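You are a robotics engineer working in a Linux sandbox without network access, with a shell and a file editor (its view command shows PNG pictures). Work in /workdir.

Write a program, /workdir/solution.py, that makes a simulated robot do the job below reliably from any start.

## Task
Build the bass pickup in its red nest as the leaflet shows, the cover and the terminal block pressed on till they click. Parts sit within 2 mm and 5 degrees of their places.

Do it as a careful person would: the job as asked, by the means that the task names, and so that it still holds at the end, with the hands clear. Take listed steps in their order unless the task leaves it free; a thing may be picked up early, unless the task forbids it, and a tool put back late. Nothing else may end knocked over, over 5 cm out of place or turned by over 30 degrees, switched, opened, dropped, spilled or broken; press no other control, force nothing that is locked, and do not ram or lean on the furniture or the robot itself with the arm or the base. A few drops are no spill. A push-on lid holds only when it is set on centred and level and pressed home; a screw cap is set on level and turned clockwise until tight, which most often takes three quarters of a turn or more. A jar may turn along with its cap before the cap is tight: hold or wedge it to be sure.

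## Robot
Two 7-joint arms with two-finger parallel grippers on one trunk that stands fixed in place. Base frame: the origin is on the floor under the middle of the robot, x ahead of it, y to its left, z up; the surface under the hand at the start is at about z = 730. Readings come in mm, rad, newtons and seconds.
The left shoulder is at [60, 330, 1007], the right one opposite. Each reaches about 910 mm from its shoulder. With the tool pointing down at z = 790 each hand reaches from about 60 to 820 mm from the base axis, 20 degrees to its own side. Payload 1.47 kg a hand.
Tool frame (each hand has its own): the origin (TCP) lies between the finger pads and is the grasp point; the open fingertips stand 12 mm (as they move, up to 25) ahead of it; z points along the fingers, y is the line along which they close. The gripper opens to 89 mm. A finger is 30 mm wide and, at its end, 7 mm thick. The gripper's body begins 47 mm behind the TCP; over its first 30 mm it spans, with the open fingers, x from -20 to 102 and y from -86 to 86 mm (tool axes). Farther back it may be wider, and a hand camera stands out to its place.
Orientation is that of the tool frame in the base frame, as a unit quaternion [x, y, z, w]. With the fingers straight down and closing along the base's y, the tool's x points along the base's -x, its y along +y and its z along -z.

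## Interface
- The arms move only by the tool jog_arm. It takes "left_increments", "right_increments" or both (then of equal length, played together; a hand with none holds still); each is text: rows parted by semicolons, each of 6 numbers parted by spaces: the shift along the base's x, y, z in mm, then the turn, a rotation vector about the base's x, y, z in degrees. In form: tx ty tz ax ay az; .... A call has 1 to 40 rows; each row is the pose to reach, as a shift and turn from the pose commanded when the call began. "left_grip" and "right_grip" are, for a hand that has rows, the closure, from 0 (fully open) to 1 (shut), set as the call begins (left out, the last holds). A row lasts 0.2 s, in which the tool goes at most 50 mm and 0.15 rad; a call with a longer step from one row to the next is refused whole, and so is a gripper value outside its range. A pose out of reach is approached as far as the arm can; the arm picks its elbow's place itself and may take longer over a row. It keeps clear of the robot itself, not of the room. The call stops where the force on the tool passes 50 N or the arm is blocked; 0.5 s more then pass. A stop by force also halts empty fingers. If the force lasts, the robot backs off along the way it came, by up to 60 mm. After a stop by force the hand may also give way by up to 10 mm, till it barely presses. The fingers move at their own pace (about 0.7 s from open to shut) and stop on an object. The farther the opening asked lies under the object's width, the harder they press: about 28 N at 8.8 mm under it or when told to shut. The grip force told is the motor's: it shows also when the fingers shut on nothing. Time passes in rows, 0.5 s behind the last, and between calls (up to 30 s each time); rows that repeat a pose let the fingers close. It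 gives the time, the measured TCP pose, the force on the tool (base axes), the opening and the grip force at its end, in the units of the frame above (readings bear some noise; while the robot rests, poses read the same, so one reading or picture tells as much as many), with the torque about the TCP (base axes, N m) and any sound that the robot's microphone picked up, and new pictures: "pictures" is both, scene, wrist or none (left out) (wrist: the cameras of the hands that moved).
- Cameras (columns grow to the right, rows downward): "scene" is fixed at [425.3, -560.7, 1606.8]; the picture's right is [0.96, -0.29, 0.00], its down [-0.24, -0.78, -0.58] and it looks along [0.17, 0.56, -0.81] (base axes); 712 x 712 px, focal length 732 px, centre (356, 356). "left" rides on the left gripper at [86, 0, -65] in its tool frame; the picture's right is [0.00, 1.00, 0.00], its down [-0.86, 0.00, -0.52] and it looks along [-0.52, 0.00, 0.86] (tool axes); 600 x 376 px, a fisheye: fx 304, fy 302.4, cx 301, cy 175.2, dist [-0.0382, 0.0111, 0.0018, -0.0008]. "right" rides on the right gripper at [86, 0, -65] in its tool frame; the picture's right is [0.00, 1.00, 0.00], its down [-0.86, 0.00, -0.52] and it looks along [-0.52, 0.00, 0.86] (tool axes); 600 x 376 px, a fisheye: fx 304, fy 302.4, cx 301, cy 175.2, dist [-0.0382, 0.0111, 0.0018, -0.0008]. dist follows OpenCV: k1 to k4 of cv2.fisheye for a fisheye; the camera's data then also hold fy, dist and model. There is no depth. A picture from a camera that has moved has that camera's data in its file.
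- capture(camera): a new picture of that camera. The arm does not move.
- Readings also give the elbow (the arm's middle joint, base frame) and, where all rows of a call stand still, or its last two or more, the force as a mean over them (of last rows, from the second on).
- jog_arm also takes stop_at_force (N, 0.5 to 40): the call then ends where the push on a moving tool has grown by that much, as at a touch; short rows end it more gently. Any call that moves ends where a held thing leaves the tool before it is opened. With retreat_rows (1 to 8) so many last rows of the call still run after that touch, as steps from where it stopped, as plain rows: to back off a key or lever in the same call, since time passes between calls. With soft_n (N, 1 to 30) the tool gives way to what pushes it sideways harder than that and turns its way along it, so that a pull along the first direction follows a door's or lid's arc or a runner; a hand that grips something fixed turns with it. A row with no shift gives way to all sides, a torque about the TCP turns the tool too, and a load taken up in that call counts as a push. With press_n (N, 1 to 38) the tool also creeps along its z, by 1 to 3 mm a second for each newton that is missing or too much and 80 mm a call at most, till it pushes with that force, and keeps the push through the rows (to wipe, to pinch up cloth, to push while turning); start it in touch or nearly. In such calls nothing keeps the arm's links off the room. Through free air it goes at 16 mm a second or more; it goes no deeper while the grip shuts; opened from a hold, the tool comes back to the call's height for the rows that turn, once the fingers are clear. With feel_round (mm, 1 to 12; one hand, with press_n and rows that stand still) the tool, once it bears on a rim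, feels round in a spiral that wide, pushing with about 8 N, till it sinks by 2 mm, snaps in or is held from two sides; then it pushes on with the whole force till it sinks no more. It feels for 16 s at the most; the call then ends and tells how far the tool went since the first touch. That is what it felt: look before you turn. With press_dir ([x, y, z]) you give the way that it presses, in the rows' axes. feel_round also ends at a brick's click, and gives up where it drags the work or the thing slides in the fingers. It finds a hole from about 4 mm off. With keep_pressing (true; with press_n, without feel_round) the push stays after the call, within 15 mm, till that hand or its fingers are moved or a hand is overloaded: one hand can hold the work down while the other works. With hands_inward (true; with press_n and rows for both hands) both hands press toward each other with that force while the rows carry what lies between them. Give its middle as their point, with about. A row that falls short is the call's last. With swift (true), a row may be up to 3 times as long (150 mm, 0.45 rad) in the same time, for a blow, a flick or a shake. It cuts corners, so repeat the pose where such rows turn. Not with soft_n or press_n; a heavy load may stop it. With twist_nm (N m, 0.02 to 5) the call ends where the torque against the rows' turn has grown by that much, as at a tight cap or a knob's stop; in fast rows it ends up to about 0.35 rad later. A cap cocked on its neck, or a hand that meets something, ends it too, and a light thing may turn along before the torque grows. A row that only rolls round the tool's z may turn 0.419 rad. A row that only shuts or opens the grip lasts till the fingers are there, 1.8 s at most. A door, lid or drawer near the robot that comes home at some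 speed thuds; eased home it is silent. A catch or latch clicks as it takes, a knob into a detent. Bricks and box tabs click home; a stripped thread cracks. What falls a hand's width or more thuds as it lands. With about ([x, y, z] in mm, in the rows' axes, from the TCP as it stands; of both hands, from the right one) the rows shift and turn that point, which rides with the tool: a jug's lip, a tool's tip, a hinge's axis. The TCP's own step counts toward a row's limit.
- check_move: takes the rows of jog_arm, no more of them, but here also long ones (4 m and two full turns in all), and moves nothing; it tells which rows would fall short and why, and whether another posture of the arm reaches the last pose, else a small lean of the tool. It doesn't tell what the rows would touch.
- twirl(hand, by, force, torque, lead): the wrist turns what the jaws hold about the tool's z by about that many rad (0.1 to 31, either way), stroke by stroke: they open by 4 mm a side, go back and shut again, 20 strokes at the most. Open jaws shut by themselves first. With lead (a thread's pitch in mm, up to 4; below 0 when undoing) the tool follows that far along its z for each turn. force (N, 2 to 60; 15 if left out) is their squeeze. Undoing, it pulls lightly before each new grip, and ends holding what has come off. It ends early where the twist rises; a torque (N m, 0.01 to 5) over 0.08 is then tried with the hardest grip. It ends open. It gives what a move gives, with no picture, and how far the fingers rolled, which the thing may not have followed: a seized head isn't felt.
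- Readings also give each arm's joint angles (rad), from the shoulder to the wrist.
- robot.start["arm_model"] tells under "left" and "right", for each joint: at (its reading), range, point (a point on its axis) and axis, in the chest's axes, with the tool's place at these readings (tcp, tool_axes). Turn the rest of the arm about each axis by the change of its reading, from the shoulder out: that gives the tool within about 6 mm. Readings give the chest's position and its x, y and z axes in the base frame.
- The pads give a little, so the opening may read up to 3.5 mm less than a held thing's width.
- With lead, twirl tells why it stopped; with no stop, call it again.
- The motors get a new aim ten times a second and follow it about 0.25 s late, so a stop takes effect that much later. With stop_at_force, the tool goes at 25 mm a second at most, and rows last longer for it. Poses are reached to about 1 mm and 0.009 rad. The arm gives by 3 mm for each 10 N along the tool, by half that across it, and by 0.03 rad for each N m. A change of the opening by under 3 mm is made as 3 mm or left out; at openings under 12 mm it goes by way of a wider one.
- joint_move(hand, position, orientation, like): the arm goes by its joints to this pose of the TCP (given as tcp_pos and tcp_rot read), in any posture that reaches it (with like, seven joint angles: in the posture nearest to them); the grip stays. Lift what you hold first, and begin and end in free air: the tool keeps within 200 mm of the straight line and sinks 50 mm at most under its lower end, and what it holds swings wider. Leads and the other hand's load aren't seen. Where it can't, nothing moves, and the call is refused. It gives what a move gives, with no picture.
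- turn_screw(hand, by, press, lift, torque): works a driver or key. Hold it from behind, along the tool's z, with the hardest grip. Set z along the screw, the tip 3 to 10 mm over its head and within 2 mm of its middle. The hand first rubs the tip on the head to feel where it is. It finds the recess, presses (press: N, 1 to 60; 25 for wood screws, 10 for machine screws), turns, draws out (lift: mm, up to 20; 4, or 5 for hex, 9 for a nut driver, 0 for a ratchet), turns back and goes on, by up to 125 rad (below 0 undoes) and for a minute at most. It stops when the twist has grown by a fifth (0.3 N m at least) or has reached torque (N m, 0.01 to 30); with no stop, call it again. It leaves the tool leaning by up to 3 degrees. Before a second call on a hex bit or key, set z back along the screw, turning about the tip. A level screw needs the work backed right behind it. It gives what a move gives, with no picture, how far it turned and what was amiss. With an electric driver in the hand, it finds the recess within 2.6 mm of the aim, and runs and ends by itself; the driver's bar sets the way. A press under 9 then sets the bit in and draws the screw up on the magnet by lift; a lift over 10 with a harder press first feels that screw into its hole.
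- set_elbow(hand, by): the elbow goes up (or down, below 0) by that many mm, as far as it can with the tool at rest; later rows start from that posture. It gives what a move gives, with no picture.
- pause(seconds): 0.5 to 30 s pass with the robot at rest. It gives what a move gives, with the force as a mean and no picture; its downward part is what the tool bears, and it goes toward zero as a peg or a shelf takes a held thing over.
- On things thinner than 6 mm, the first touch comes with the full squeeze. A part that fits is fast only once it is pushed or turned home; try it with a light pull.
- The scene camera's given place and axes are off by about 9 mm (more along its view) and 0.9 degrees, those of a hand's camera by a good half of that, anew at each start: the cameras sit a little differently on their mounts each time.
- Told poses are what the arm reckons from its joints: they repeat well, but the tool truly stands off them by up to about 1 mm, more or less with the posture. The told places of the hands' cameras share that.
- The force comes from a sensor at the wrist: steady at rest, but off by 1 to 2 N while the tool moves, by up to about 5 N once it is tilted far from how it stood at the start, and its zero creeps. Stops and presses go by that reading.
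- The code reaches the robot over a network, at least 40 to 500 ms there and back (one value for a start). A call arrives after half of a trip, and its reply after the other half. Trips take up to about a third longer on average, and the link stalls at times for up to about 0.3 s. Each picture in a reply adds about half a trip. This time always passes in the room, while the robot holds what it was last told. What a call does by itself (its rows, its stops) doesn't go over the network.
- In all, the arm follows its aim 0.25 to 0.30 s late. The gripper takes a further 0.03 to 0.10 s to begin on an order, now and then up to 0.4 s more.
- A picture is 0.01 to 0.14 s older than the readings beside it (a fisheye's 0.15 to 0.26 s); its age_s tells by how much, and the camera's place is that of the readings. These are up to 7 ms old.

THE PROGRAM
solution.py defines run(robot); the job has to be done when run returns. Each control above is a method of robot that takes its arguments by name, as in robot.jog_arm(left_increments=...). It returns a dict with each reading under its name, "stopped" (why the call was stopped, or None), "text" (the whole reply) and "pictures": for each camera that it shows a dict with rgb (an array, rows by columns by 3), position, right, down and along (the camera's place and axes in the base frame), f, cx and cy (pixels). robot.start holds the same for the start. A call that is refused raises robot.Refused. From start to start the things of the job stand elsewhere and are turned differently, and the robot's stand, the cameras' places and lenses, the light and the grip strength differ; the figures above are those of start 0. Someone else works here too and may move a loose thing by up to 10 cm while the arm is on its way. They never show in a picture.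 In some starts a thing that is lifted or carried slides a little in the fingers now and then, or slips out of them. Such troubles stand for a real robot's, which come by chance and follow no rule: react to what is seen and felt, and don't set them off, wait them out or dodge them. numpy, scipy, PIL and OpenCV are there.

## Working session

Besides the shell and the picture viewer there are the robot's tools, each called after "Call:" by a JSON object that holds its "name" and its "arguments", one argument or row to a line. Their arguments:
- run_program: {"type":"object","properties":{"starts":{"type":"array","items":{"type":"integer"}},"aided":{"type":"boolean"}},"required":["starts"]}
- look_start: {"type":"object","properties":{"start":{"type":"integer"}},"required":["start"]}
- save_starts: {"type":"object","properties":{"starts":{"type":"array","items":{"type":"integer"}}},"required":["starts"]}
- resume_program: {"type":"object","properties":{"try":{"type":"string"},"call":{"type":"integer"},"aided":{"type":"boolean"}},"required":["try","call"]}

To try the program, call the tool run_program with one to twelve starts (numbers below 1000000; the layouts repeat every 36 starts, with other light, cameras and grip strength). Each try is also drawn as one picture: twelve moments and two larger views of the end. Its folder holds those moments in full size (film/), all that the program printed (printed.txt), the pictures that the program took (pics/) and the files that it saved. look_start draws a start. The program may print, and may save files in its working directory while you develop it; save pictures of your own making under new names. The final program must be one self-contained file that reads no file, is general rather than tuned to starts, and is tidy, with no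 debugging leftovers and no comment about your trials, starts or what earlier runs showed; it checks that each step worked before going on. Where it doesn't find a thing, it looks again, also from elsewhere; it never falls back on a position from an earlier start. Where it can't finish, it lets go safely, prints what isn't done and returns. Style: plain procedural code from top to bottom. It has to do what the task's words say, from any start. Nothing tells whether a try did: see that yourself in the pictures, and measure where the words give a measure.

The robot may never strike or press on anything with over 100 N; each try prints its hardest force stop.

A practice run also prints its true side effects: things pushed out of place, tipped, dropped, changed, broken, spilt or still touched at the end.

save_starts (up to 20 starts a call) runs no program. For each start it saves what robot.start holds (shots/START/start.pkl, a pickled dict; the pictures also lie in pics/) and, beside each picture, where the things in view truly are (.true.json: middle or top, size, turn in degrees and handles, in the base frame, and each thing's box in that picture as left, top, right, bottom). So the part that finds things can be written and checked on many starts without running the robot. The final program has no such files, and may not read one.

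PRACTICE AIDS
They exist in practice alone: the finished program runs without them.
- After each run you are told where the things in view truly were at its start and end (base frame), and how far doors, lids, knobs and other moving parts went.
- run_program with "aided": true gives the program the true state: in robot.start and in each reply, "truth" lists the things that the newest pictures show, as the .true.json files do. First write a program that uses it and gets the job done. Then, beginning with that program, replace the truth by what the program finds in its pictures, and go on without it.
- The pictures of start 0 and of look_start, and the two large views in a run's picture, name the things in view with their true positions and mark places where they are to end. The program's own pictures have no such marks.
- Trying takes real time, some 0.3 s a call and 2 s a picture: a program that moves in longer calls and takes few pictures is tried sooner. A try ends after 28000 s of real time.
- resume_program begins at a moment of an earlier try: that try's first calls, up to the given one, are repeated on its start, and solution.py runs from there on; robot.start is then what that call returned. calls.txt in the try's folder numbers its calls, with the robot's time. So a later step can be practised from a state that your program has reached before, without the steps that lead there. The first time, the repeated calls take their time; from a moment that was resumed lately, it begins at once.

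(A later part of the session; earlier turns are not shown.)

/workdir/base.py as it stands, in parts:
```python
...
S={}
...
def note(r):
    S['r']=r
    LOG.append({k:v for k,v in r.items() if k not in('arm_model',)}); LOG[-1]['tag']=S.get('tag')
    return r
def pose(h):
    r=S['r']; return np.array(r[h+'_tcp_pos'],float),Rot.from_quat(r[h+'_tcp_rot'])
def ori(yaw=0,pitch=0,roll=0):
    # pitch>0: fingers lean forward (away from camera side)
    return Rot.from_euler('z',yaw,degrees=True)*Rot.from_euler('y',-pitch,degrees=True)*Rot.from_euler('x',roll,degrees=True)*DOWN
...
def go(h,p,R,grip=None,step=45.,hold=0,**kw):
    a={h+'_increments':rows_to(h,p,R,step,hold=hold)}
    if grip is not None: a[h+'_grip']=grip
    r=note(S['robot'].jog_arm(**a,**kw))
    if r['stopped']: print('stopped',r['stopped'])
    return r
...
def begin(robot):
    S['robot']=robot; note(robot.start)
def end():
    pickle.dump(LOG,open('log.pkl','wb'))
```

View /workdir/v/a.png

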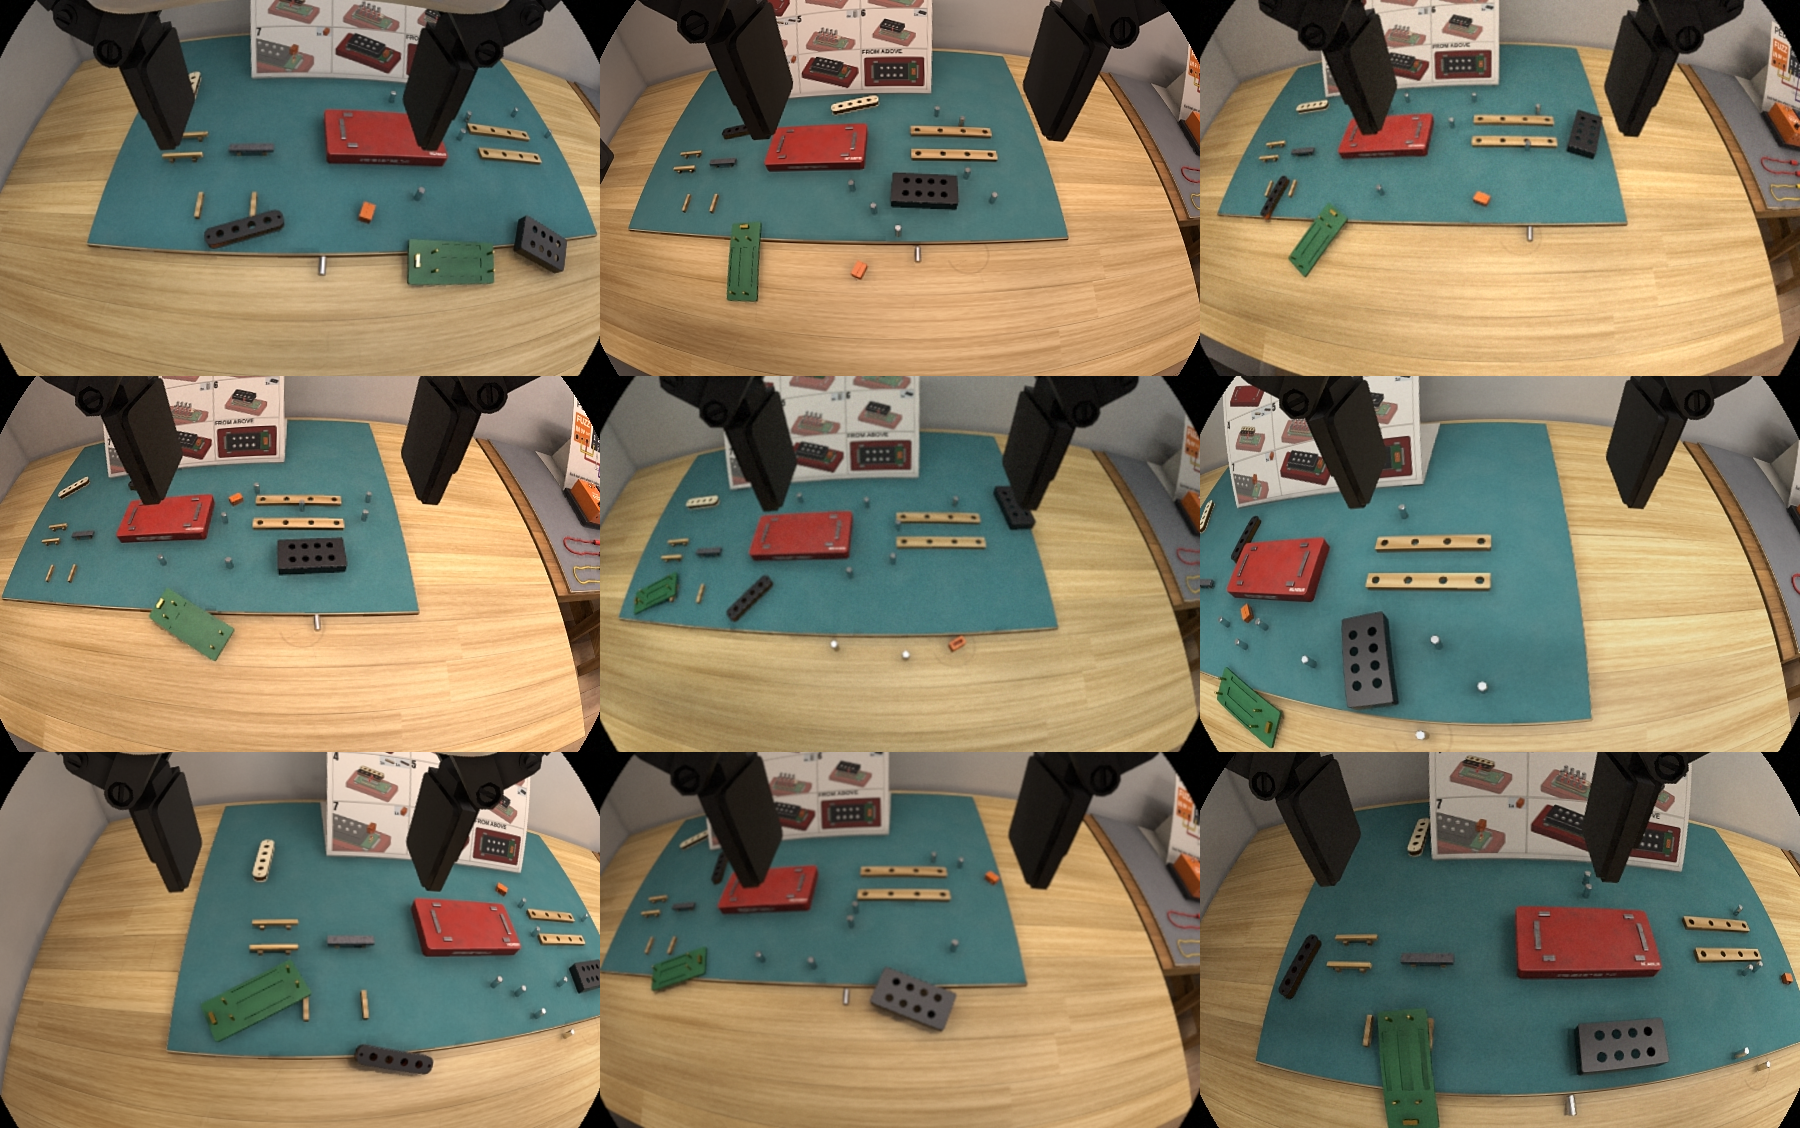

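```bash
cd /workdir; cat > ex.py <<'E'
def tipz(w): return np.sqrt(55**2-(w/2-9)**2)-29.6
def run(robot):
    begin(robot); S['tag']='jm'; t0=time.time()
    r=note(robot.joint_move(hand='left',position=[450,300,950],orientation=[0,1,0,0],like=[-1,1.5,2,1.96,-1.3,1.95,-2.1]))
    r=note(robot.joint_move(hand='right',position=[520,-250,950],orientation=[0,1,0,0],like=[-1,1.5,2,1.96,-1.3,1.95,-2.1]))
    print(r['time_s'])
    h='right'; P=np.array([760,-350,740.])
    for pitch in (0,15,30,45,60):
        R=ori(0,pitch); a=np.radians(pitch)
        tipc=P+[0,0,15*np.sin(a)]
        p=tipc-R.apply([0,0,25.1])
        go(h,p+[0,0,40],R,grip=0.85); go(h,p+[0,0,4],R,hold=1)
        r=go(h,p+[0,0,-5],R,step=0.5,stop_at_force=1.5)
        q,Rr=pose(h); print(pitch,'sharp corner height',q[2]-p[2],r['right_force'],r['right_width'],r['time_s'])
        go(h,p+[0,0,40],R)
    S['tag']='body'
    go(h,[560,-60,900],ori(0,0),grip=0.85)
    go('left',[560,130,930],ori(90,45)); 
    r=go('left',[560,130,930],ori(90,45),hold=1)
    go('left',[560,150,950],ori(0,0))
    R=ori(90,55); r=go('left',[560,130,1000],ori(0,0,-75),hold=2,pictures='both')
    go('left',[450,300,950],ori())
    R=ori(-90,0); top=748
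    P=np.array([637.4,-264.4,top])
    for depth in (0.5,1,1.5,2,3,4):
        p=P+[0,0,tipz(20)-depth]
        go(h,p+[0,0,10],R,grip=0.68,hold=2); go(h,p,R,hold=2)
        r=go(h,pose(h)[0],R,grip=0.88,hold=4); print('depth',depth,r['right_tcp_pos'][2]-tipz(20)-top,r['right_width'],r['right_gripper_force'],r['right_force'])
        r=go(h,pose(h)[0],R,grip=0.68,hold=3)
    print(time.time()-t0,r['time_s'])
    end()
E
cat base.py ex.py > solution.py
```

```text
(no output)
```

Call:
{"name": "run_program", "arguments": {
  "starts": [10,46],
  "aided": true
}}

```text
start 10: the program crashed; ended at 37 s after 21 calls; force stops 1, the hardest at 56 N; side effects: pole piece is still touched; picture: runs/006_start10/film.png
truly, at the start (base frame, mm): pickup baseplate middle [510.0, 1.0, 750.0], turned -97.0 degrees; bar magnet middle [627.0, 165.0, 751.0], turned -90.0 degrees; maple spacer middle [617.0, 265.0, 751.0], turned -90.0 degrees; maple spacer middle [657.0, 265.0, 751.0], turned -90.0 degrees; black coil bobbin middle [764.0, 98.0, 746.0], turned -97.0 degrees; cream coil bobbin middle [779.0, 258.0, 746.0], turned -120.0 degrees; pole piece middle [719.0, -171.0, 751.0], turned -121.0 degrees; pole piece middle [666.0, -410.0, 751.0], turned -109.0 degrees; pole piece middle [726.0, 20.0, 751.0], turned -145.0 degrees; pole piece middle [743.0, -283.0, 751.0], turned 142.0 degrees; pole piece middle [583.0, 114.0, 751.0], turned -102.0 degrees; pole piece middle [660.0, -383.0, 751.0], turned 31.0 degrees; pole piece middle [623.0, -361.0, 751.0], turned -70.0 degrees; pole piece middle [562.0, -377.0, 751.0], turned 88.0 degrees; pickup cover middle [494.0, -217.0, 750.0], turned 16.0 degrees; terminal block middle [665.0, -190.0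, 746.0], turned -178.0 degrees
truly, at the end (base frame, mm): pickup baseplate middle [510.0, 1.0, 750.0], turned -97.0 degrees; bar magnet middle [627.0, 165.0, 751.0], turned -90.0 degrees; maple spacer middle [617.0, 265.0, 751.0], turned -90.0 degrees; maple spacer middle [657.0, 265.0, 751.0], turned -90.0 degrees; black coil bobbin middle [764.0, 98.0, 746.0], turned -97.0 degrees; cream coil bobbin middle [779.0, 258.0, 746.0], turned -120.0 degrees; pole piece middle [719.0, -171.0, 751.0], turned -121.0 degrees; pole piece middle [666.0, -410.0, 751.0], turned -109.0 degrees; pole piece middle [726.0, 20.0, 751.0], turned -145.0 degrees; pole piece middle [743.0, -283.0, 751.0], turned 142.0 degrees; pole piece middle [583.0, 114.0, 751.0], turned -102.0 degrees; pole piece middle [660.0, -383.0, 751.0], turned 31.0 degrees; pole piece middle [623.0, -361.0, 751.0], turned -66.0 degrees; pole piece middle [562.0, -377.0, 751.0], turned 88.0 degrees; pickup cover middle [494.0, -217.0, 750.0], turned 16.0 degrees; terminal block middle [665.0, -190.0, 746.0], turned -178.0 degrees
8.1
stopped stopped in row 10 (right hand): the force on the tool changed by as much as was asked; the commanded pose now lies on the row's line, as far along as the tool got
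0 sharp corner height 0.10000000000002274 [0.2, 0.1, 0.4] 13.4 14.6
stopped stopped in row 10 (right hand): the force on the tool changed by as much as was asked; the commanded pose now lies on the row's line, as far along as the tool got
15 sharp corner height 0.17297608360661343 [0.3, 0.2, 0.3] 13.4 21.2
stopped stopped in row 10 (right hand): the force on the tool changed by as much as was asked; the commanded pose now lies on the row's line, as far along as the tool got
30 sharp corner height 0.26276236501053063 [0.3, 0.3, 0.5] 13.4 27.7
stopped stopped in row 3 (right hand): the force on the tool changed by as much as was asked; the commanded pose now lies on the row's line, as far along as the tool got
45 sharp corner height 12.445018074419409 [0.1, 0.6, 2.4] 13.4 32.9
stopped stopped in row 2 (right hand): the force on the tool passed its limit at 56 N (the readings are from after the stop); the commanded pose is now the measured one
Traceback (most recent call last):
  File "solution.py", line 50, in run
    r=go(h,p+[0,0,-5],R,step=0.5,stop_at_force=1.5)
  File "solution.py", line 26, in go
    r=note(S['robot'].jog_arm(**a,**kw))
           ~~~~~~~~~~~~~~~~~~^^^^^^^^^^
Refused: the rows must be a list of 1 to 40 entries

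start 46: the program crashed; ended at 38 s after 21 calls; force stops 1, the hardest at 53 N; side effects: pole piece is still touched; picture: runs/006_start46/film.png
truly, at the start (base frame, mm): pickup baseplate middle [510.0, 1.0, 750.0], turned -97.0 degrees; bar magnet middle [627.0, 165.0, 751.0], turned -90.0 degrees; maple spacer middle [617.0, 265.0, 751.0], turned -90.0 degrees; maple spacer middle [657.0, 265.0, 751.0], turned -90.0 degrees; black coil bobbin middle [764.0, 98.0, 746.0], turned -97.0 degrees; cream coil bobbin middle [779.0, 258.0, 746.0], turned -120.0 degrees; pole piece middle [719.0, -171.0, 751.0], turned -121.0 degrees; pole piece middle [666.0, -410.0, 751.0], turned -109.0 degrees; pole piece middle [726.0, 20.0, 751.0], turned -145.0 degrees; pole piece middle [743.0, -283.0, 751.0], turned 142.0 degrees; pole piece middle [583.0, 114.0, 751.0], turned -102.0 degrees; pole piece middle [660.0, -383.0, 751.0], turned 31.0 degrees; pole piece middle [623.0, -361.0, 751.0], turned -70.0 degrees; pole piece middle [562.0, -377.0, 751.0], turned 88.0 degrees; pickup cover middle [494.0, -217.0, 750.0], turned 16.0 degrees; terminal block middle [665.0, -190.0, 746.0], turned -178.0 degrees
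truly, at the end (base frame, mm): pickup baseplate middle [510.0, 1.0, 750.0], turned -97.0 degrees; bar magnet middle [627.0, 165.0, 751.0], turned -90.0 degrees; maple spacer middle [617.0, 265.0, 751.0], turned -90.0 degrees; maple spacer middle [657.0, 265.0, 751.0], turned -90.0 degrees; black coil bobbin middle [764.0, 98.0, 746.0], turned -97.0 degrees; cream coil bobbin middle [779.0, 258.0, 746.0], turned -120.0 degrees; pole piece middle [719.0, -171.0, 751.0], turned -121.0 degrees; pole piece middle [666.0, -410.0, 751.0], turned -109.0 degrees; pole piece middle [726.0, 20.0, 751.0], turned -145.0 degrees; pole piece middle [743.0, -283.0, 751.0], turned 142.0 degrees; pole piece middle [583.0, 114.0, 751.0], turned -102.0 degrees; pole piece middle [660.0, -383.0, 751.0], turned 31.0 degrees; pole piece middle [623.0, -361.0, 751.0], turned -69.0 degrees; pole piece middle [562.0, -377.0, 751.0], turned 88.0 degrees; pickup cover middle [494.0, -217.0, 750.0], turned 16.0 degrees; terminal block middle [665.0, -190.0, 746.0], turned -178.0 degrees
7.7
stopped stopped in row 15 (right hand): the force on the tool changed by as much as was asked; the commanded pose now lies on the row's line, as far along as the tool got
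0 sharp corner height -1.8999999999999773 [-0.1, 0.0, 0.5] 13.7 14.7
stopped stopped in row 15 (right hand): the force on the tool changed by as much as was asked; the commanded pose now lies on the row's line, as far along as the tool got
15 sharp corner height -1.7270239163933638 [0.0, -0.3, 0.4] 13.7 22.7
stopped stopped in row 16 (right hand): the force on the tool changed by as much as was asked; the commanded pose now lies on the row's line, as far along as the tool got
30 sharp corner height -1.7372376349894694 [0.0, -1.0, 0.7] 13.7 30.9
stopped stopped in row 4 (right hand): the force on the tool changed by as much as was asked; the commanded pose now lies on the row's line, as far along as the tool got
45 sharp corner height 11.445018074419409 [0.0, -1.1, 3.7] 13.7 35.3
stopped stopped in row 2 (right hand): the force on the tool passed its limit at 53 N (the readings are from after the stop); the commanded pose is now the measured one
Traceback (most recent call last):
  File "solution.py", line 50, in run
    r=go(h,p+[0,0,-5],R,step=0.5,stop_at_force=1.5)
  File "solution.py", line 26, in go
    r=note(S['robot'].jog_arm(**a,**kw))
           ~~~~~~~~~~~~~~~~~~^^^^^^^^^^
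Refused: the rows must be a list of 1 to 40 entries
```

```bash
cd /workdir; ls runs; ls runs/*start46/pics
```

```text
002_start1
004_start9
005_start10
006_start10
006_start46
000_left.json
000_left.png
000_right.json
000_right.png
000_scene.json
000_scene.png
```

```bash
cd /workdir; cat > ex.py <<'E'
def tipz(w): return np.sqrt(55**2-(w/2-9)**2)-29.6
def run(robot):
    begin(robot); S['tag']='jm'; t0=time.time(); print(time.strftime('%X'))
    r=note(robot.joint_move(hand='left',position=[450,300,950],orientation=[0,1,0,0],like=[-1,1.5,2,1.96,-1.3,1.95,-2.1]))
    r=note(robot.joint_move(hand='right',position=[520,-250,950],orientation=[0,1,0,0],like=[-1,1.5,2,1.96,-1.3,1.95,-2.1]))
    h='right'; P=np.array([370,-40,730.])
    for pitch in (0,45,60,70):
        R=ori(-90,-pitch); a=np.radians(pitch)
        tipc=P+[0,0,15*np.sin(a)]
        p=tipc-R.apply([0,0,25.1])
        go(h,p+[0,0,60],R,grip=0.85); r=go(h,p+[0,0,4],R,hold=1,step=4,stop_at_force=3)
        if not r['stopped']: r=go(h,p+[0,0,-5],R,step=0.5,stop_at_force=1.5)
        q,Rr=pose(h); print(pitch,'sharp corner height',q[2]-p[2],r['right_force'],r['right_torque'],r['right_joint angles'],r['right_elbow'])
        go(h,p+[0,0,60],R)
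    S['tag']='body'
    go(h,[500,-60,900],ori(0,0),grip=0.85)
    r=go('left',[560,190,930],ori(90,0)); 
    r=go('left',[500,130,1010],ori(90,0)*Rot.from_euler('y',0,degrees=True)) if 0 else r
    r=go('left',[500,140,1000],ori(-45,0))
    r=go('left',[500,140,1030],ori(0,0,-60),hold=2,pictures='both'); print(r['left_tcp_pos'],r['left_tcp_rot'])
    r=go(h,[500,-60,900],ori(-90,0),hold=2,pictures='both')
    r=go(h,[500,-60,900],ori(-90,0),grip=0,hold=4,pictures='both')
    go('left',[450,300,950],ori())
    R=ori(-90,0); top=748
    P=np.array([637.4,-264.4,top])
    p=P+[0,0,tipz(13)]
    go(h,p+[0,0,30],R,grip=0.85,hold=2);go(h,p+[0,0,4],R); r=go(h,p+[0,0,-5],R,step=0.5,stop_at_force=1.5); top=pose(h)[0][2]-tipz(13); P[2]=top; print('top',top)
    for depth in (0.5,1,1.5,2,3):
        p=P+[0,0,tipz(20)-depth]
        go(h,p+[0,0,5],R); go(h,p+[0,0,5],R,grip=0.68,hold=2); go(h,p,R,hold=1)
        r=go(h,pose(h)[0],R,grip=0.88,hold=2); print('depth',depth,r['right_tcp_pos'][2]-tipz(20)-top,r['right_width'],r['right_gripper_force'],r['right_force'])
        r=go(h,pose(h)[0],R,grip=0.68,hold=1)
    print(time.time()-t0,r['time_s'],time.strftime('%X'))
    end()
E
cat base.py ex.py > solution.py
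```

```text
(no output)
```

Call:
{"name": "run_program", "arguments": {
  "starts": [10,46,82]
}}

```text
start 10: the program ran to its end; ended at 112 s after 53 calls; force stops 0; side effects: none; picture: runs/007_start10/film.png
truly, at the start (base frame, mm): pickup baseplate middle [510.0, 1.0, 750.0], turned -97.0 degrees; bar magnet middle [627.0, 165.0, 751.0], turned -90.0 degrees; maple spacer middle [617.0, 265.0, 751.0], turned -90.0 degrees; maple spacer middle [657.0, 265.0, 751.0], turned -90.0 degrees; black coil bobbin middle [764.0, 98.0, 746.0], turned -97.0 degrees; cream coil bobbin middle [779.0, 258.0, 746.0], turned -120.0 degrees; pole piece middle [719.0, -171.0, 751.0], turned -121.0 degrees; pole piece middle [666.0, -410.0, 751.0], turned -109.0 degrees; pole piece middle [726.0, 20.0, 751.0], turned -145.0 degrees; pole piece middle [743.0, -283.0, 751.0], turned 142.0 degrees; pole piece middle [583.0, 114.0, 751.0], turned -102.0 degrees; pole piece middle [660.0, -383.0, 751.0], turned 31.0 degrees; pole piece middle [623.0, -361.0, 751.0], turned -70.0 degrees; pole piece middle [562.0, -377.0, 751.0], turned 88.0 degrees; pickup cover middle [494.0, -217.0, 750.0], turned 16.0 degrees; terminal block middle [665.0, -190.0, 746.0], turned -178.0 degrees
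truly, at the end (base frame, mm): pickup baseplate middle [510.0, 1.0, 750.0], turned -97.0 degrees; bar magnet middle [627.0, 165.0, 751.0], turned -90.0 degrees; maple spacer middle [617.0, 265.0, 751.0], turned -90.0 degrees; maple spacer middle [657.0, 265.0, 751.0], turned -90.0 degrees; black coil bobbin middle [764.0, 98.0, 746.0], turned -97.0 degrees; cream coil bobbin middle [779.0, 258.0, 746.0], turned -120.0 degrees; pole piece middle [719.0, -171.0, 751.0], turned -121.0 degrees; pole piece middle [666.0, -410.0, 751.0], turned -109.0 degrees; pole piece middle [726.0, 20.0, 751.0], turned -145.0 degrees; pole piece middle [743.0, -283.0, 751.0], turned 142.0 degrees; pole piece middle [583.0, 114.0, 751.0], turned -102.0 degrees; pole piece middle [660.0, -383.0, 751.0], turned 31.0 degrees; pole piece middle [623.0, -361.0, 751.0], turned -70.0 degrees; pole piece middle [562.0, -377.0, 751.0], turned 88.0 degrees; pickup cover middle [494.0, -217.0, 750.0], turned 16.0 degrees; terminal block middle [665.0, -190.0, 746.0], turned -178.0 degrees
19:03:53
stopped stopped in row 11 (right hand): the force on the tool changed by as much as was asked; the commanded pose now lies on the row's line, as far along as the tool got
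0 sharp corner height 0.1999999999999318 [-0.1, 0.1, 0.3] [0.0, 0.01, 0.0] [-0.646, 1.499, 1.531, 2.295, -1.541, 1.489, 0.073] [325.0, -464.0, 1026.2]
stopped stopped in row 11 (right hand): the force on the tool changed by as much as was asked; the commanded pose now lies on the row's line, as far along as the tool got
45 sharp corner height 0.14501807441945402 [1.3, 0.2, 0.1] [0.01, 0.14, 0.12] [-1.276, 1.7, 1.176, 2.552, -1.703, 0.714, -0.386] [190.1, -592.1, 949.1]
stopped stopped in row 10 (right hand): the force on the tool changed by as much as was asked; the commanded pose now lies on the row's line, as far along as the tool got
60 sharp corner height 0.15961894323356773 [1.4, -0.1, 0.2] [0.07, 0.11, 0.15] [-1.367, 1.726, 0.986, 2.543, -1.522, 0.436, -0.728] [161.0, -600.1, 933.0]
stopped stopped in row 9 (right hand): the arm was blocked (forearm on something outside); the commanded pose is now the measured one
70 sharp corner height 9.119905090737007 [1.7, -0.1, -0.4] [0.09, 0.11, 0.22] [-1.435, 1.789, 0.908, 2.548, -1.262, 0.36, -1.086] [139.2, -601.1, 912.0]
[499.6, 140.2, 1029.6] [0.0, 0.867, -0.499, -0.005]
stopped stopped in row 12 (right hand): the force on the tool changed by as much as was asked; the commanded pose now lies on the row's line, as far along as the tool got
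top 747.9568475604102
depth 0.5 -0.1477558998802806 10.2 0.1 [0.4, -0.3, 2.6]
depth 1 -0.1477558998802806 10.2 0.0 [-0.1, 0.5, 1.9]
depth 1.5 -0.1477558998802806 10.2 0.0 [-0.2, 0.6, 3.3]
depth 2 -0.24775589988030333 10.2 0.0 [-0.1, -0.1, 2.6]
stopped stopped in row 3 (right hand): the held thing left the tool; the commanded pose is now the measured one
depth 3 -0.047755899880371544 9.9 0.0 [0.2, -0.1, 1.0]
129.0843071937561 111.5 19:06:02

start 46: the program ran to its end; ended at 99 s after 53 calls; force stops 0; side effects: none; picture: runs/007_start46/film.png
truly, at the start (base frame, mm): pickup baseplate middle [510.0, 1.0, 750.0], turned -97.0 degrees; bar magnet middle [627.0, 165.0, 751.0], turned -90.0 degrees; maple spacer middle [617.0, 265.0, 751.0], turned -90.0 degrees; maple spacer middle [657.0, 265.0, 751.0], turned -90.0 degrees; black coil bobbin middle [764.0, 98.0, 746.0], turned -97.0 degrees; cream coil bobbin middle [779.0, 258.0, 746.0], turned -120.0 degrees; pole piece middle [719.0, -171.0, 751.0], turned -121.0 degrees; pole piece middle [666.0, -410.0, 751.0], turned -109.0 degrees; pole piece middle [726.0, 20.0, 751.0], turned -145.0 degrees; pole piece middle [743.0, -283.0, 751.0], turned 142.0 degrees; pole piece middle [583.0, 114.0, 751.0], turned -102.0 degrees; pole piece middle [660.0, -383.0, 751.0], turned 31.0 degrees; pole piece middle [623.0, -361.0, 751.0], turned -70.0 degrees; pole piece middle [562.0, -377.0, 751.0], turned 88.0 degrees; pickup cover middle [494.0, -217.0, 750.0], turned 16.0 degrees; terminal block middle [665.0, -190.0, 746.0], turned -178.0 degrees
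truly, at the end (base frame, mm): pickup baseplate middle [510.0, 1.0, 750.0], turned -97.0 degrees; bar magnet middle [627.0, 165.0, 751.0], turned -90.0 degrees; maple spacer middle [617.0, 265.0, 751.0], turned -90.0 degrees; maple spacer middle [657.0, 265.0, 751.0], turned -90.0 degrees; black coil bobbin middle [764.0, 98.0, 746.0], turned -97.0 degrees; cream coil bobbin middle [779.0, 258.0, 746.0], turned -120.0 degrees; pole piece middle [719.0, -171.0, 751.0], turned -121.0 degrees; pole piece middle [666.0, -410.0, 751.0], turned -109.0 degrees; pole piece middle [743.0, -283.0, 751.0], turned 142.0 degrees; pole piece middle [583.0, 114.0, 751.0], turned -102.0 degrees; pole piece middle [660.0, -383.0, 751.0], turned 31.0 degrees; pole piece middle [623.0, -361.0, 751.0], turned -70.0 degrees; pole piece middle [562.0, -377.0, 751.0], turned 88.0 degrees; pickup cover middle [494.0, -217.0, 750.0], turned 16.0 degrees; terminal block middle [665.0, -190.0, 746.0], turned -178.0 degrees; pickup nest middle [653.0, -25.0, 753.0], turned -90.0 degrees
19:03:54
stopped stopped in row 13 (right hand): the force on the tool changed by as much as was asked; the commanded pose now lies on the row's line, as far along as the tool got
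0 sharp corner height -0.6000000000000227 [-0.2, 0.0, 0.3] [-0.01, -0.01, 0.0] [-0.644, 1.487, 1.525, 2.297, -1.543, 1.478, 0.075] [325.1, -463.0, 1029.0]
stopped stopped in row 10 (right hand): the force on the tool changed by as much as was asked; the commanded pose now lies on the row's line, as far along as the tool got
45 sharp corner height -0.05498192558059145 [-1.1, -0.4, 0.3] [0.09, -0.1, -0.08] [-1.276, 1.698, 1.176, 2.55, -1.695, 0.714, -0.384] [190.0, -591.9, 950.0]
stopped stopped in row 9 (right hand): the force on the tool changed by as much as was asked; the commanded pose now lies on the row's line, as far along as the tool got
60 sharp corner height 0.059618943233544996 [-1.6, -0.9, 0.1] [0.11, -0.08, -0.16] [-1.368, 1.73, 0.986, 2.541, -1.524, 0.44, -0.731] [160.0, -599.9, 932.1]
stopped stopped in row 10 (right hand): the arm was blocked (forearm on something outside); the commanded pose is now the measured one
70 sharp corner height 8.21990509073703 [-1.4, -1.5, -0.5] [0.16, -0.02, -0.15] [-1.438, 1.792, 0.911, 2.545, -1.257, 0.367, -1.089] [138.2, -601.1, 911.0]
[500.0, 139.6, 1030.4] [0.0, 0.867, -0.499, -0.002]
stopped stopped in row 16 (right hand): the force on the tool changed by as much as was asked; the commanded pose now lies on the row's line, as far along as the tool got
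top 746.3568475604103
depth 0.5 -0.24775589988041702 10.4 0.1 [-0.4, -0.4, 0.6]
depth 1 -0.14775589988039428 10.4 0.0 [-0.4, -0.1, 2.4]
depth 1.5 -0.24775589988041702 10.4 0.0 [-0.9, -0.8, 4.0]
depth 2 -0.24775589988041702 10.4 0.0 [0.4, 1.6, 2.4]
depth 3 -3.0477558998803715 20.0 26.2 [-4.4, -1.0, 0.4]
117.47329759597778 99.4 19:05:52

start 82: the program ran to its end; ended at 104 s after 53 calls; force stops 0; side effects: none; picture: runs/007_start82/film.png
truly, at the start (base frame, mm): pickup baseplate middle [510.0, 1.0, 750.0], turned -97.0 degrees; bar magnet middle [627.0, 165.0, 751.0], turned -90.0 degrees; maple spacer middle [617.0, 265.0, 751.0], turned -90.0 degrees; maple spacer middle [657.0, 265.0, 751.0], turned -90.0 degrees; black coil bobbin middle [764.0, 98.0, 746.0], turned -97.0 degrees; cream coil bobbin middle [779.0, 258.0, 746.0], turned -120.0 degrees; pole piece middle [719.0, -171.0, 751.0], turned -121.0 degrees; pole piece middle [666.0, -410.0, 751.0], turned -109.0 degrees; pole piece middle [726.0, 20.0, 751.0], turned -145.0 degrees; pole piece middle [743.0, -283.0, 751.0], turned 142.0 degrees; pole piece middle [583.0, 114.0, 751.0], turned -102.0 degrees; pole piece middle [660.0, -383.0, 751.0], turned 31.0 degrees; pole piece middle [623.0, -361.0, 751.0], turned -70.0 degrees; pole piece middle [562.0, -377.0, 751.0], turned 88.0 degrees; pickup cover middle [494.0, -217.0, 750.0], turned 16.0 degrees; terminal block middle [665.0, -190.0, 746.0], turned -178.0 degrees
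truly, at the end (base frame, mm): pickup baseplate middle [510.0, 1.0, 750.0], turned -97.0 degrees; bar magnet middle [627.0, 165.0, 751.0], turned -90.0 degrees; maple spacer middle [617.0, 265.0, 751.0], turned -90.0 degrees; maple spacer middle [657.0, 265.0, 751.0], turned -90.0 degrees; black coil bobbin middle [764.0, 98.0, 746.0], turned -97.0 degrees; cream coil bobbin middle [779.0, 258.0, 746.0], turned -120.0 degrees; pole piece middle [719.0, -171.0, 751.0], turned -121.0 degrees; pole piece middle [666.0, -410.0, 751.0], turned -109.0 degrees; pole piece middle [726.0, 20.0, 751.0], turned -145.0 degrees; pole piece middle [743.0, -283.0, 751.0], turned 142.0 degrees; pole piece middle [583.0, 114.0, 751.0], turned -102.0 degrees; pole piece middle [660.0, -383.0, 751.0], turned 31.0 degrees; pole piece middle [623.0, -361.0, 751.0], turned -70.0 degrees; pole piece middle [562.0, -377.0, 751.0], turned 88.0 degrees; pickup cover middle [494.0, -217.0, 750.0], turned 16.0 degrees; terminal block middle [665.0, -190.0, 746.0], turned -178.0 degrees
19:03:53
stopped stopped in row 12 (right hand): the force on the tool changed by as much as was asked; the commanded pose now lies on the row's line, as far along as the tool got
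0 sharp corner height 0.0 [0.0, 0.1, 0.1] [0.0, 0.02, 0.0] [-0.639, 1.494, 1.531, 2.293, -1.543, 1.491, 0.08] [326.0, -462.1, 1027.0]
stopped stopped in row 10 (right hand): the force on the tool changed by as much as was asked; the commanded pose now lies on the row's line, as far along as the tool got
45 sharp corner height -0.05498192558059145 [0.3, -0.1, 0.7] [0.02, 0.05, 0.03] [-1.278, 1.7, 1.175, 2.55, -1.695, 0.71, -0.394] [190.1, -592.1, 949.0]
stopped stopped in row 9 (right hand): the force on the tool changed by as much as was asked; the commanded pose now lies on the row's line, as far along as the tool got
60 sharp corner height 0.15961894323356773 [0.0, -0.3, 0.5] [-0.01, 0.02, -0.02] [-1.367, 1.73, 0.99, 2.541, -1.513, 0.443, -0.735] [161.0, -599.9, 932.1]
stopped stopped in row 10 (right hand): the arm was blocked (forearm on something outside); the commanded pose is now the measured one
70 sharp corner height 8.519905090737097 [0.4, -0.4, 0.0] [0.03, 0.04, 0.02] [-1.433, 1.787, 0.909, 2.546, -1.262, 0.358, -1.082] [139.1, -600.8, 913.0]
[500.3, 140.4, 1030.5] [0.002, 0.866, -0.501, 0.001]
stopped stopped in row 13 (right hand): the force on the tool changed by as much as was asked; the commanded pose now lies on the row's line, as far along as the tool got
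top 747.6568475604103
depth 0.5 -0.14775589988039428 11.2 0.0 [0.1, 0.0, 0.6]
depth 1 -0.34775589988032607 11.2 0.1 [-0.9, -0.2, 2.4]
depth 1.5 -0.047755899880371544 9.9 0.0 [-0.6, -0.1, 2.5]
depth 2 -1.847755899880326 19.5 25.5 [1.0, -0.1, 0.5]
depth 3 -2.947755899880349 20.0 26.1 [3.0, 0.5, 0.0]
129.40044856071472 104.4 19:06:03
```

```bash
cd /workdir; ls runs; ls runs/007*start46/pics
```

```text
002_start1
004_start9
005_start10
006_start10
006_start46
007_start10
007_start46
007_start82
000_left.json
000_left.png
000_right.json
000_right.png
000_scene.json
000_scene.png
030_left.json
030_left.png
030_scene.json
030_scene.png
031_right.json
031_right.png
031_scene.json
031_scene.png
032_right.json
032_right.png
032_scene.json
032_scene.png
```

```bash
cd /workdir; ls; ls src runs v | head -120; cat src/a_geometry.py
```

```text
base.py
cal10.npy
cs.py
d10.py
dev_fit.py
ex.py
g1.py
g2.py
g3.py
geo.py
mont.py
pics
runs
shots
solution.py
src
start0
tr.py
v
runs:
002_start1
004_start9
005_start10
006_start10
006_start46
007_start10
007_start46
007_start82

src:
a_geometry.py

v:
a.png
b.png
import cv2
import numpy as np
from scipy import ndimage
from scipy.spatial.transform import Rotation

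X, Y, Z = np.eye(3)


# ---------------------------------------------------------------- frames (4 x 4, mm)

def frame(place=(0, 0, 0), axes=None):
    pose = np.eye(4)
    pose[:3, 3] = place
    if axes is not None:
        pose[:3, :3] = axes
    return pose


def turn(axis, degrees):
    return frame(axes=cv2.Rodrigues(np.asarray(axis, float) * np.radians(degrees))[0])


def shift(x=0.0, y=0.0, z=0.0):
    return frame((x, y, z))


def inverse(pose):
    return frame(-pose[:3, :3].T @ pose[:3, 3], pose[:3, :3].T)


def carry(pose, points):
    return np.asarray(points, float) @ pose[:3, :3].T + pose[:3, 3]


def nudge(six):
    """The frame of a shift (mm) and a rotation vector (degrees)."""
    return frame(six[:3], cv2.Rodrigues(np.radians(np.asarray(six[3:6], float)))[0])


def turn_between(start, goal):
    """Rotation vector (degrees, base axes) that takes one frame's axes to another's."""
    return np.degrees(Rotation.from_matrix(goal[:3, :3] @ start[:3, :3].T).as_rotvec())


def unit(vectors):
    vectors = np.asarray(vectors, float)
    return vectors / (np.linalg.norm(vectors, axis=-1, keepdims=True) + 1e-12)


def heading(direction):
    return np.degrees(np.arctan2(direction[1], direction[0]))


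def lean(direction):
    """Degrees between a direction and straight up."""
    return np.degrees(np.arccos(np.clip(unit(direction)[2], -1, 1)))


# ---------------------------------------------------------------- lenses

def to_pixels(lens, points):
    """Pixels of points given in the camera's own frame."""
    x, y, z = points[..., 0], points[..., 1], points[..., 2]
    if lens["dist"] is None:
        scale = 1 / np.maximum(z, 1e-6)
    else:
        radius = np.hypot(x, y) + 1e-9
        angle = np.arctan2(radius, z)
        scale = angle * np.polyval([*lens["dist"][::-1], 1], np.minimum(angle, 1.5) ** 2) / radius
    return np.stack([lens["cx"] + lens["fx"] * scale * x, lens["cy"] + lens["fy"] * scale * y], -1)


def to_rays(lens, pixels):
    """Unit rays of pixels, in the camera's own frame."""
    pixels = np.asarray(pixels, float)
    x = (pixels[..., 0] - lens["cx"]) / lens["fx"]
    y = (pixels[..., 1] - lens["cy"]) / lens["fy"]
    if lens["dist"] is None:
        return unit(np.stack([x, y, np.ones_like(x)], -1))
    bent = np.hypot(x, y) + 1e-9
    angle = bent
    for _ in range(6):
        angle = bent / np.polyval([*lens["dist"][::-1], 1], angle ** 2)
    return np.stack([np.sin(angle) * x / bent, np.sin(angle) * y / bent, np.cos(angle)], -1)


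def sample(image, pixels):
    """Values of an image at an array of pixels of any shape."""
    flat = np.clip(pixels, -5, 5000).reshape(-1, 2).astype(np.float32)
    count = len(flat)
    flat = np.concatenate([flat, np.zeros((-count % 1024 or 1024, 2), np.float32)]).reshape(-1, 1024, 2)
    values = cv2.remap(image, flat, None, cv2.INTER_LINEAR, borderMode=cv2.BORDER_REPLICATE)
    return values.reshape(-1, *image.shape[2:])[:count].reshape(*pixels.shape[:-1], *image.shape[2:])


# ---------------------------------------------------------------- edge models
# An edge model is an array with one row for each sample: its place, the edge's
# direction, the normals of the two faces that meet there, and, for the flank
# of a rod, the rod's signed radius.

def edge(start, end, face_a, face_b, step=2.0, radius=0.0):
    start, end = np.asarray(start, float), np.asarray(end, float)
    count = max(2, int(np.linalg.norm(end - start) / step + 0.37))
    places = start + (end - start) * ((np.arange(count) + 0.5) / count)[:, None]
    rest = np.r_[unit(end - start), face_a, face_b, radius]
    return np.hstack([places, np.tile(rest, (count, 1))])


def arc(x, y, z, radius, face=Z, outward=1, span=(0, 360), count=20):
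    angles = np.radians(span[0] + (span[1] - span[0]) * (np.arange(count) + 0.5) / count)
    spokes = np.stack([np.cos(angles), np.sin(angles), np.zeros(count)], 1)
    return np.hstack([spokes * radius + (x, y, z), np.cross(Z, spokes), np.tile(face, (count, 1)),
                      spokes * outward, np.zeros((count, 1))])


def rim(x, y, z, length, width, corner=0.0, face=Z, outward=1, step=2.0):
    """The outline of a level rectangle with rounded corners."""
    a, b = length / 2, width / 2
    clip = max(corner, 0.6)
    pieces = []
    for s in (1, -1):
        pieces.append(edge((x - a + clip, y + s * b, z), (x + a - clip, y + s * b, z), face, Y * s * outward, step))
        pieces.append(edge((x + s * a, y - b + clip, z), (x + s * a, y + b - clip, z), face, X * s * outward,
                           min(step, width / 6)))
    if corner > 2.5:
        for k, (sx, sy) in enumerate(((1, 1), (-1, 1), (-1, -1), (1, -1))):
            pieces.append(arc(x + sx * (a - corner), y + sy * (b - corner), z, corner, face, outward,
                              (90 * k, 90 * k + 90), 8 if corner > 7 else 3))
    return np.vstack(pieces)


def rod(x, y, low, high, radius, step=1.5):
    return np.vstack([edge((x, y, low), (x, y, high), Z, -Z, step, s * radius) for s in (1, -1)])


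def cuboid(x, y, low, high, length, width, step=2.0):
    posts = [edge((x + sx * length / 2, y + sy * width / 2, low + 0.5),
                  (x + sx * length / 2, y + sy * width / 2, high - 0.5), X * sx, Y * sy, step)
             for sx in (1, -1) for sy in (1, -1)]
    return np.vstack([rim(x, y, high, length, width, step=step),
                      rim(x, y, low, length, width, face=-Z, step=step), *posts])


def box(x, y, low, high, length, width):
    """A solid block, as its frame and half sizes."""
    return shift(x, y, (low + high) / 2), np.array([length, width, high - low]) / 2


def moved(pose, boxes, grow=0.0):
    return [(pose @ centre, half + grow) for centre, half in boxes]


def hidden(eye, points, boxes):
    """Which points have one of the boxes between them and the eye."""
    result = np.zeros(len(points), bool)
    for centre, half in boxes:
        back = inverse(centre)
        origin = carry(back, eye)
        way = carry(back, points) - origin
        way[np.abs(way) < 1e-9] = 1e-9
        near, far = (-half - origin) / way, (half - origin) / way
        enter, leave = np.minimum(near, far).max(1), np.maximum(near, far).min(1)
        result |= (enter < leave) & (enter < 1) & (leave > 0)
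    return result


def gap_to(points, boxes):
    """Distance of each point from the nearest box, negative inside it."""
    result = np.full(len(points), 1e3)
    for centre, half in boxes:
        over = np.abs(carry(inverse(centre), points)) - half
        result = np.minimum(result, np.linalg.norm(np.maximum(over, 0), axis=1) + np.minimum(over.max(1), 0))
    return result
```

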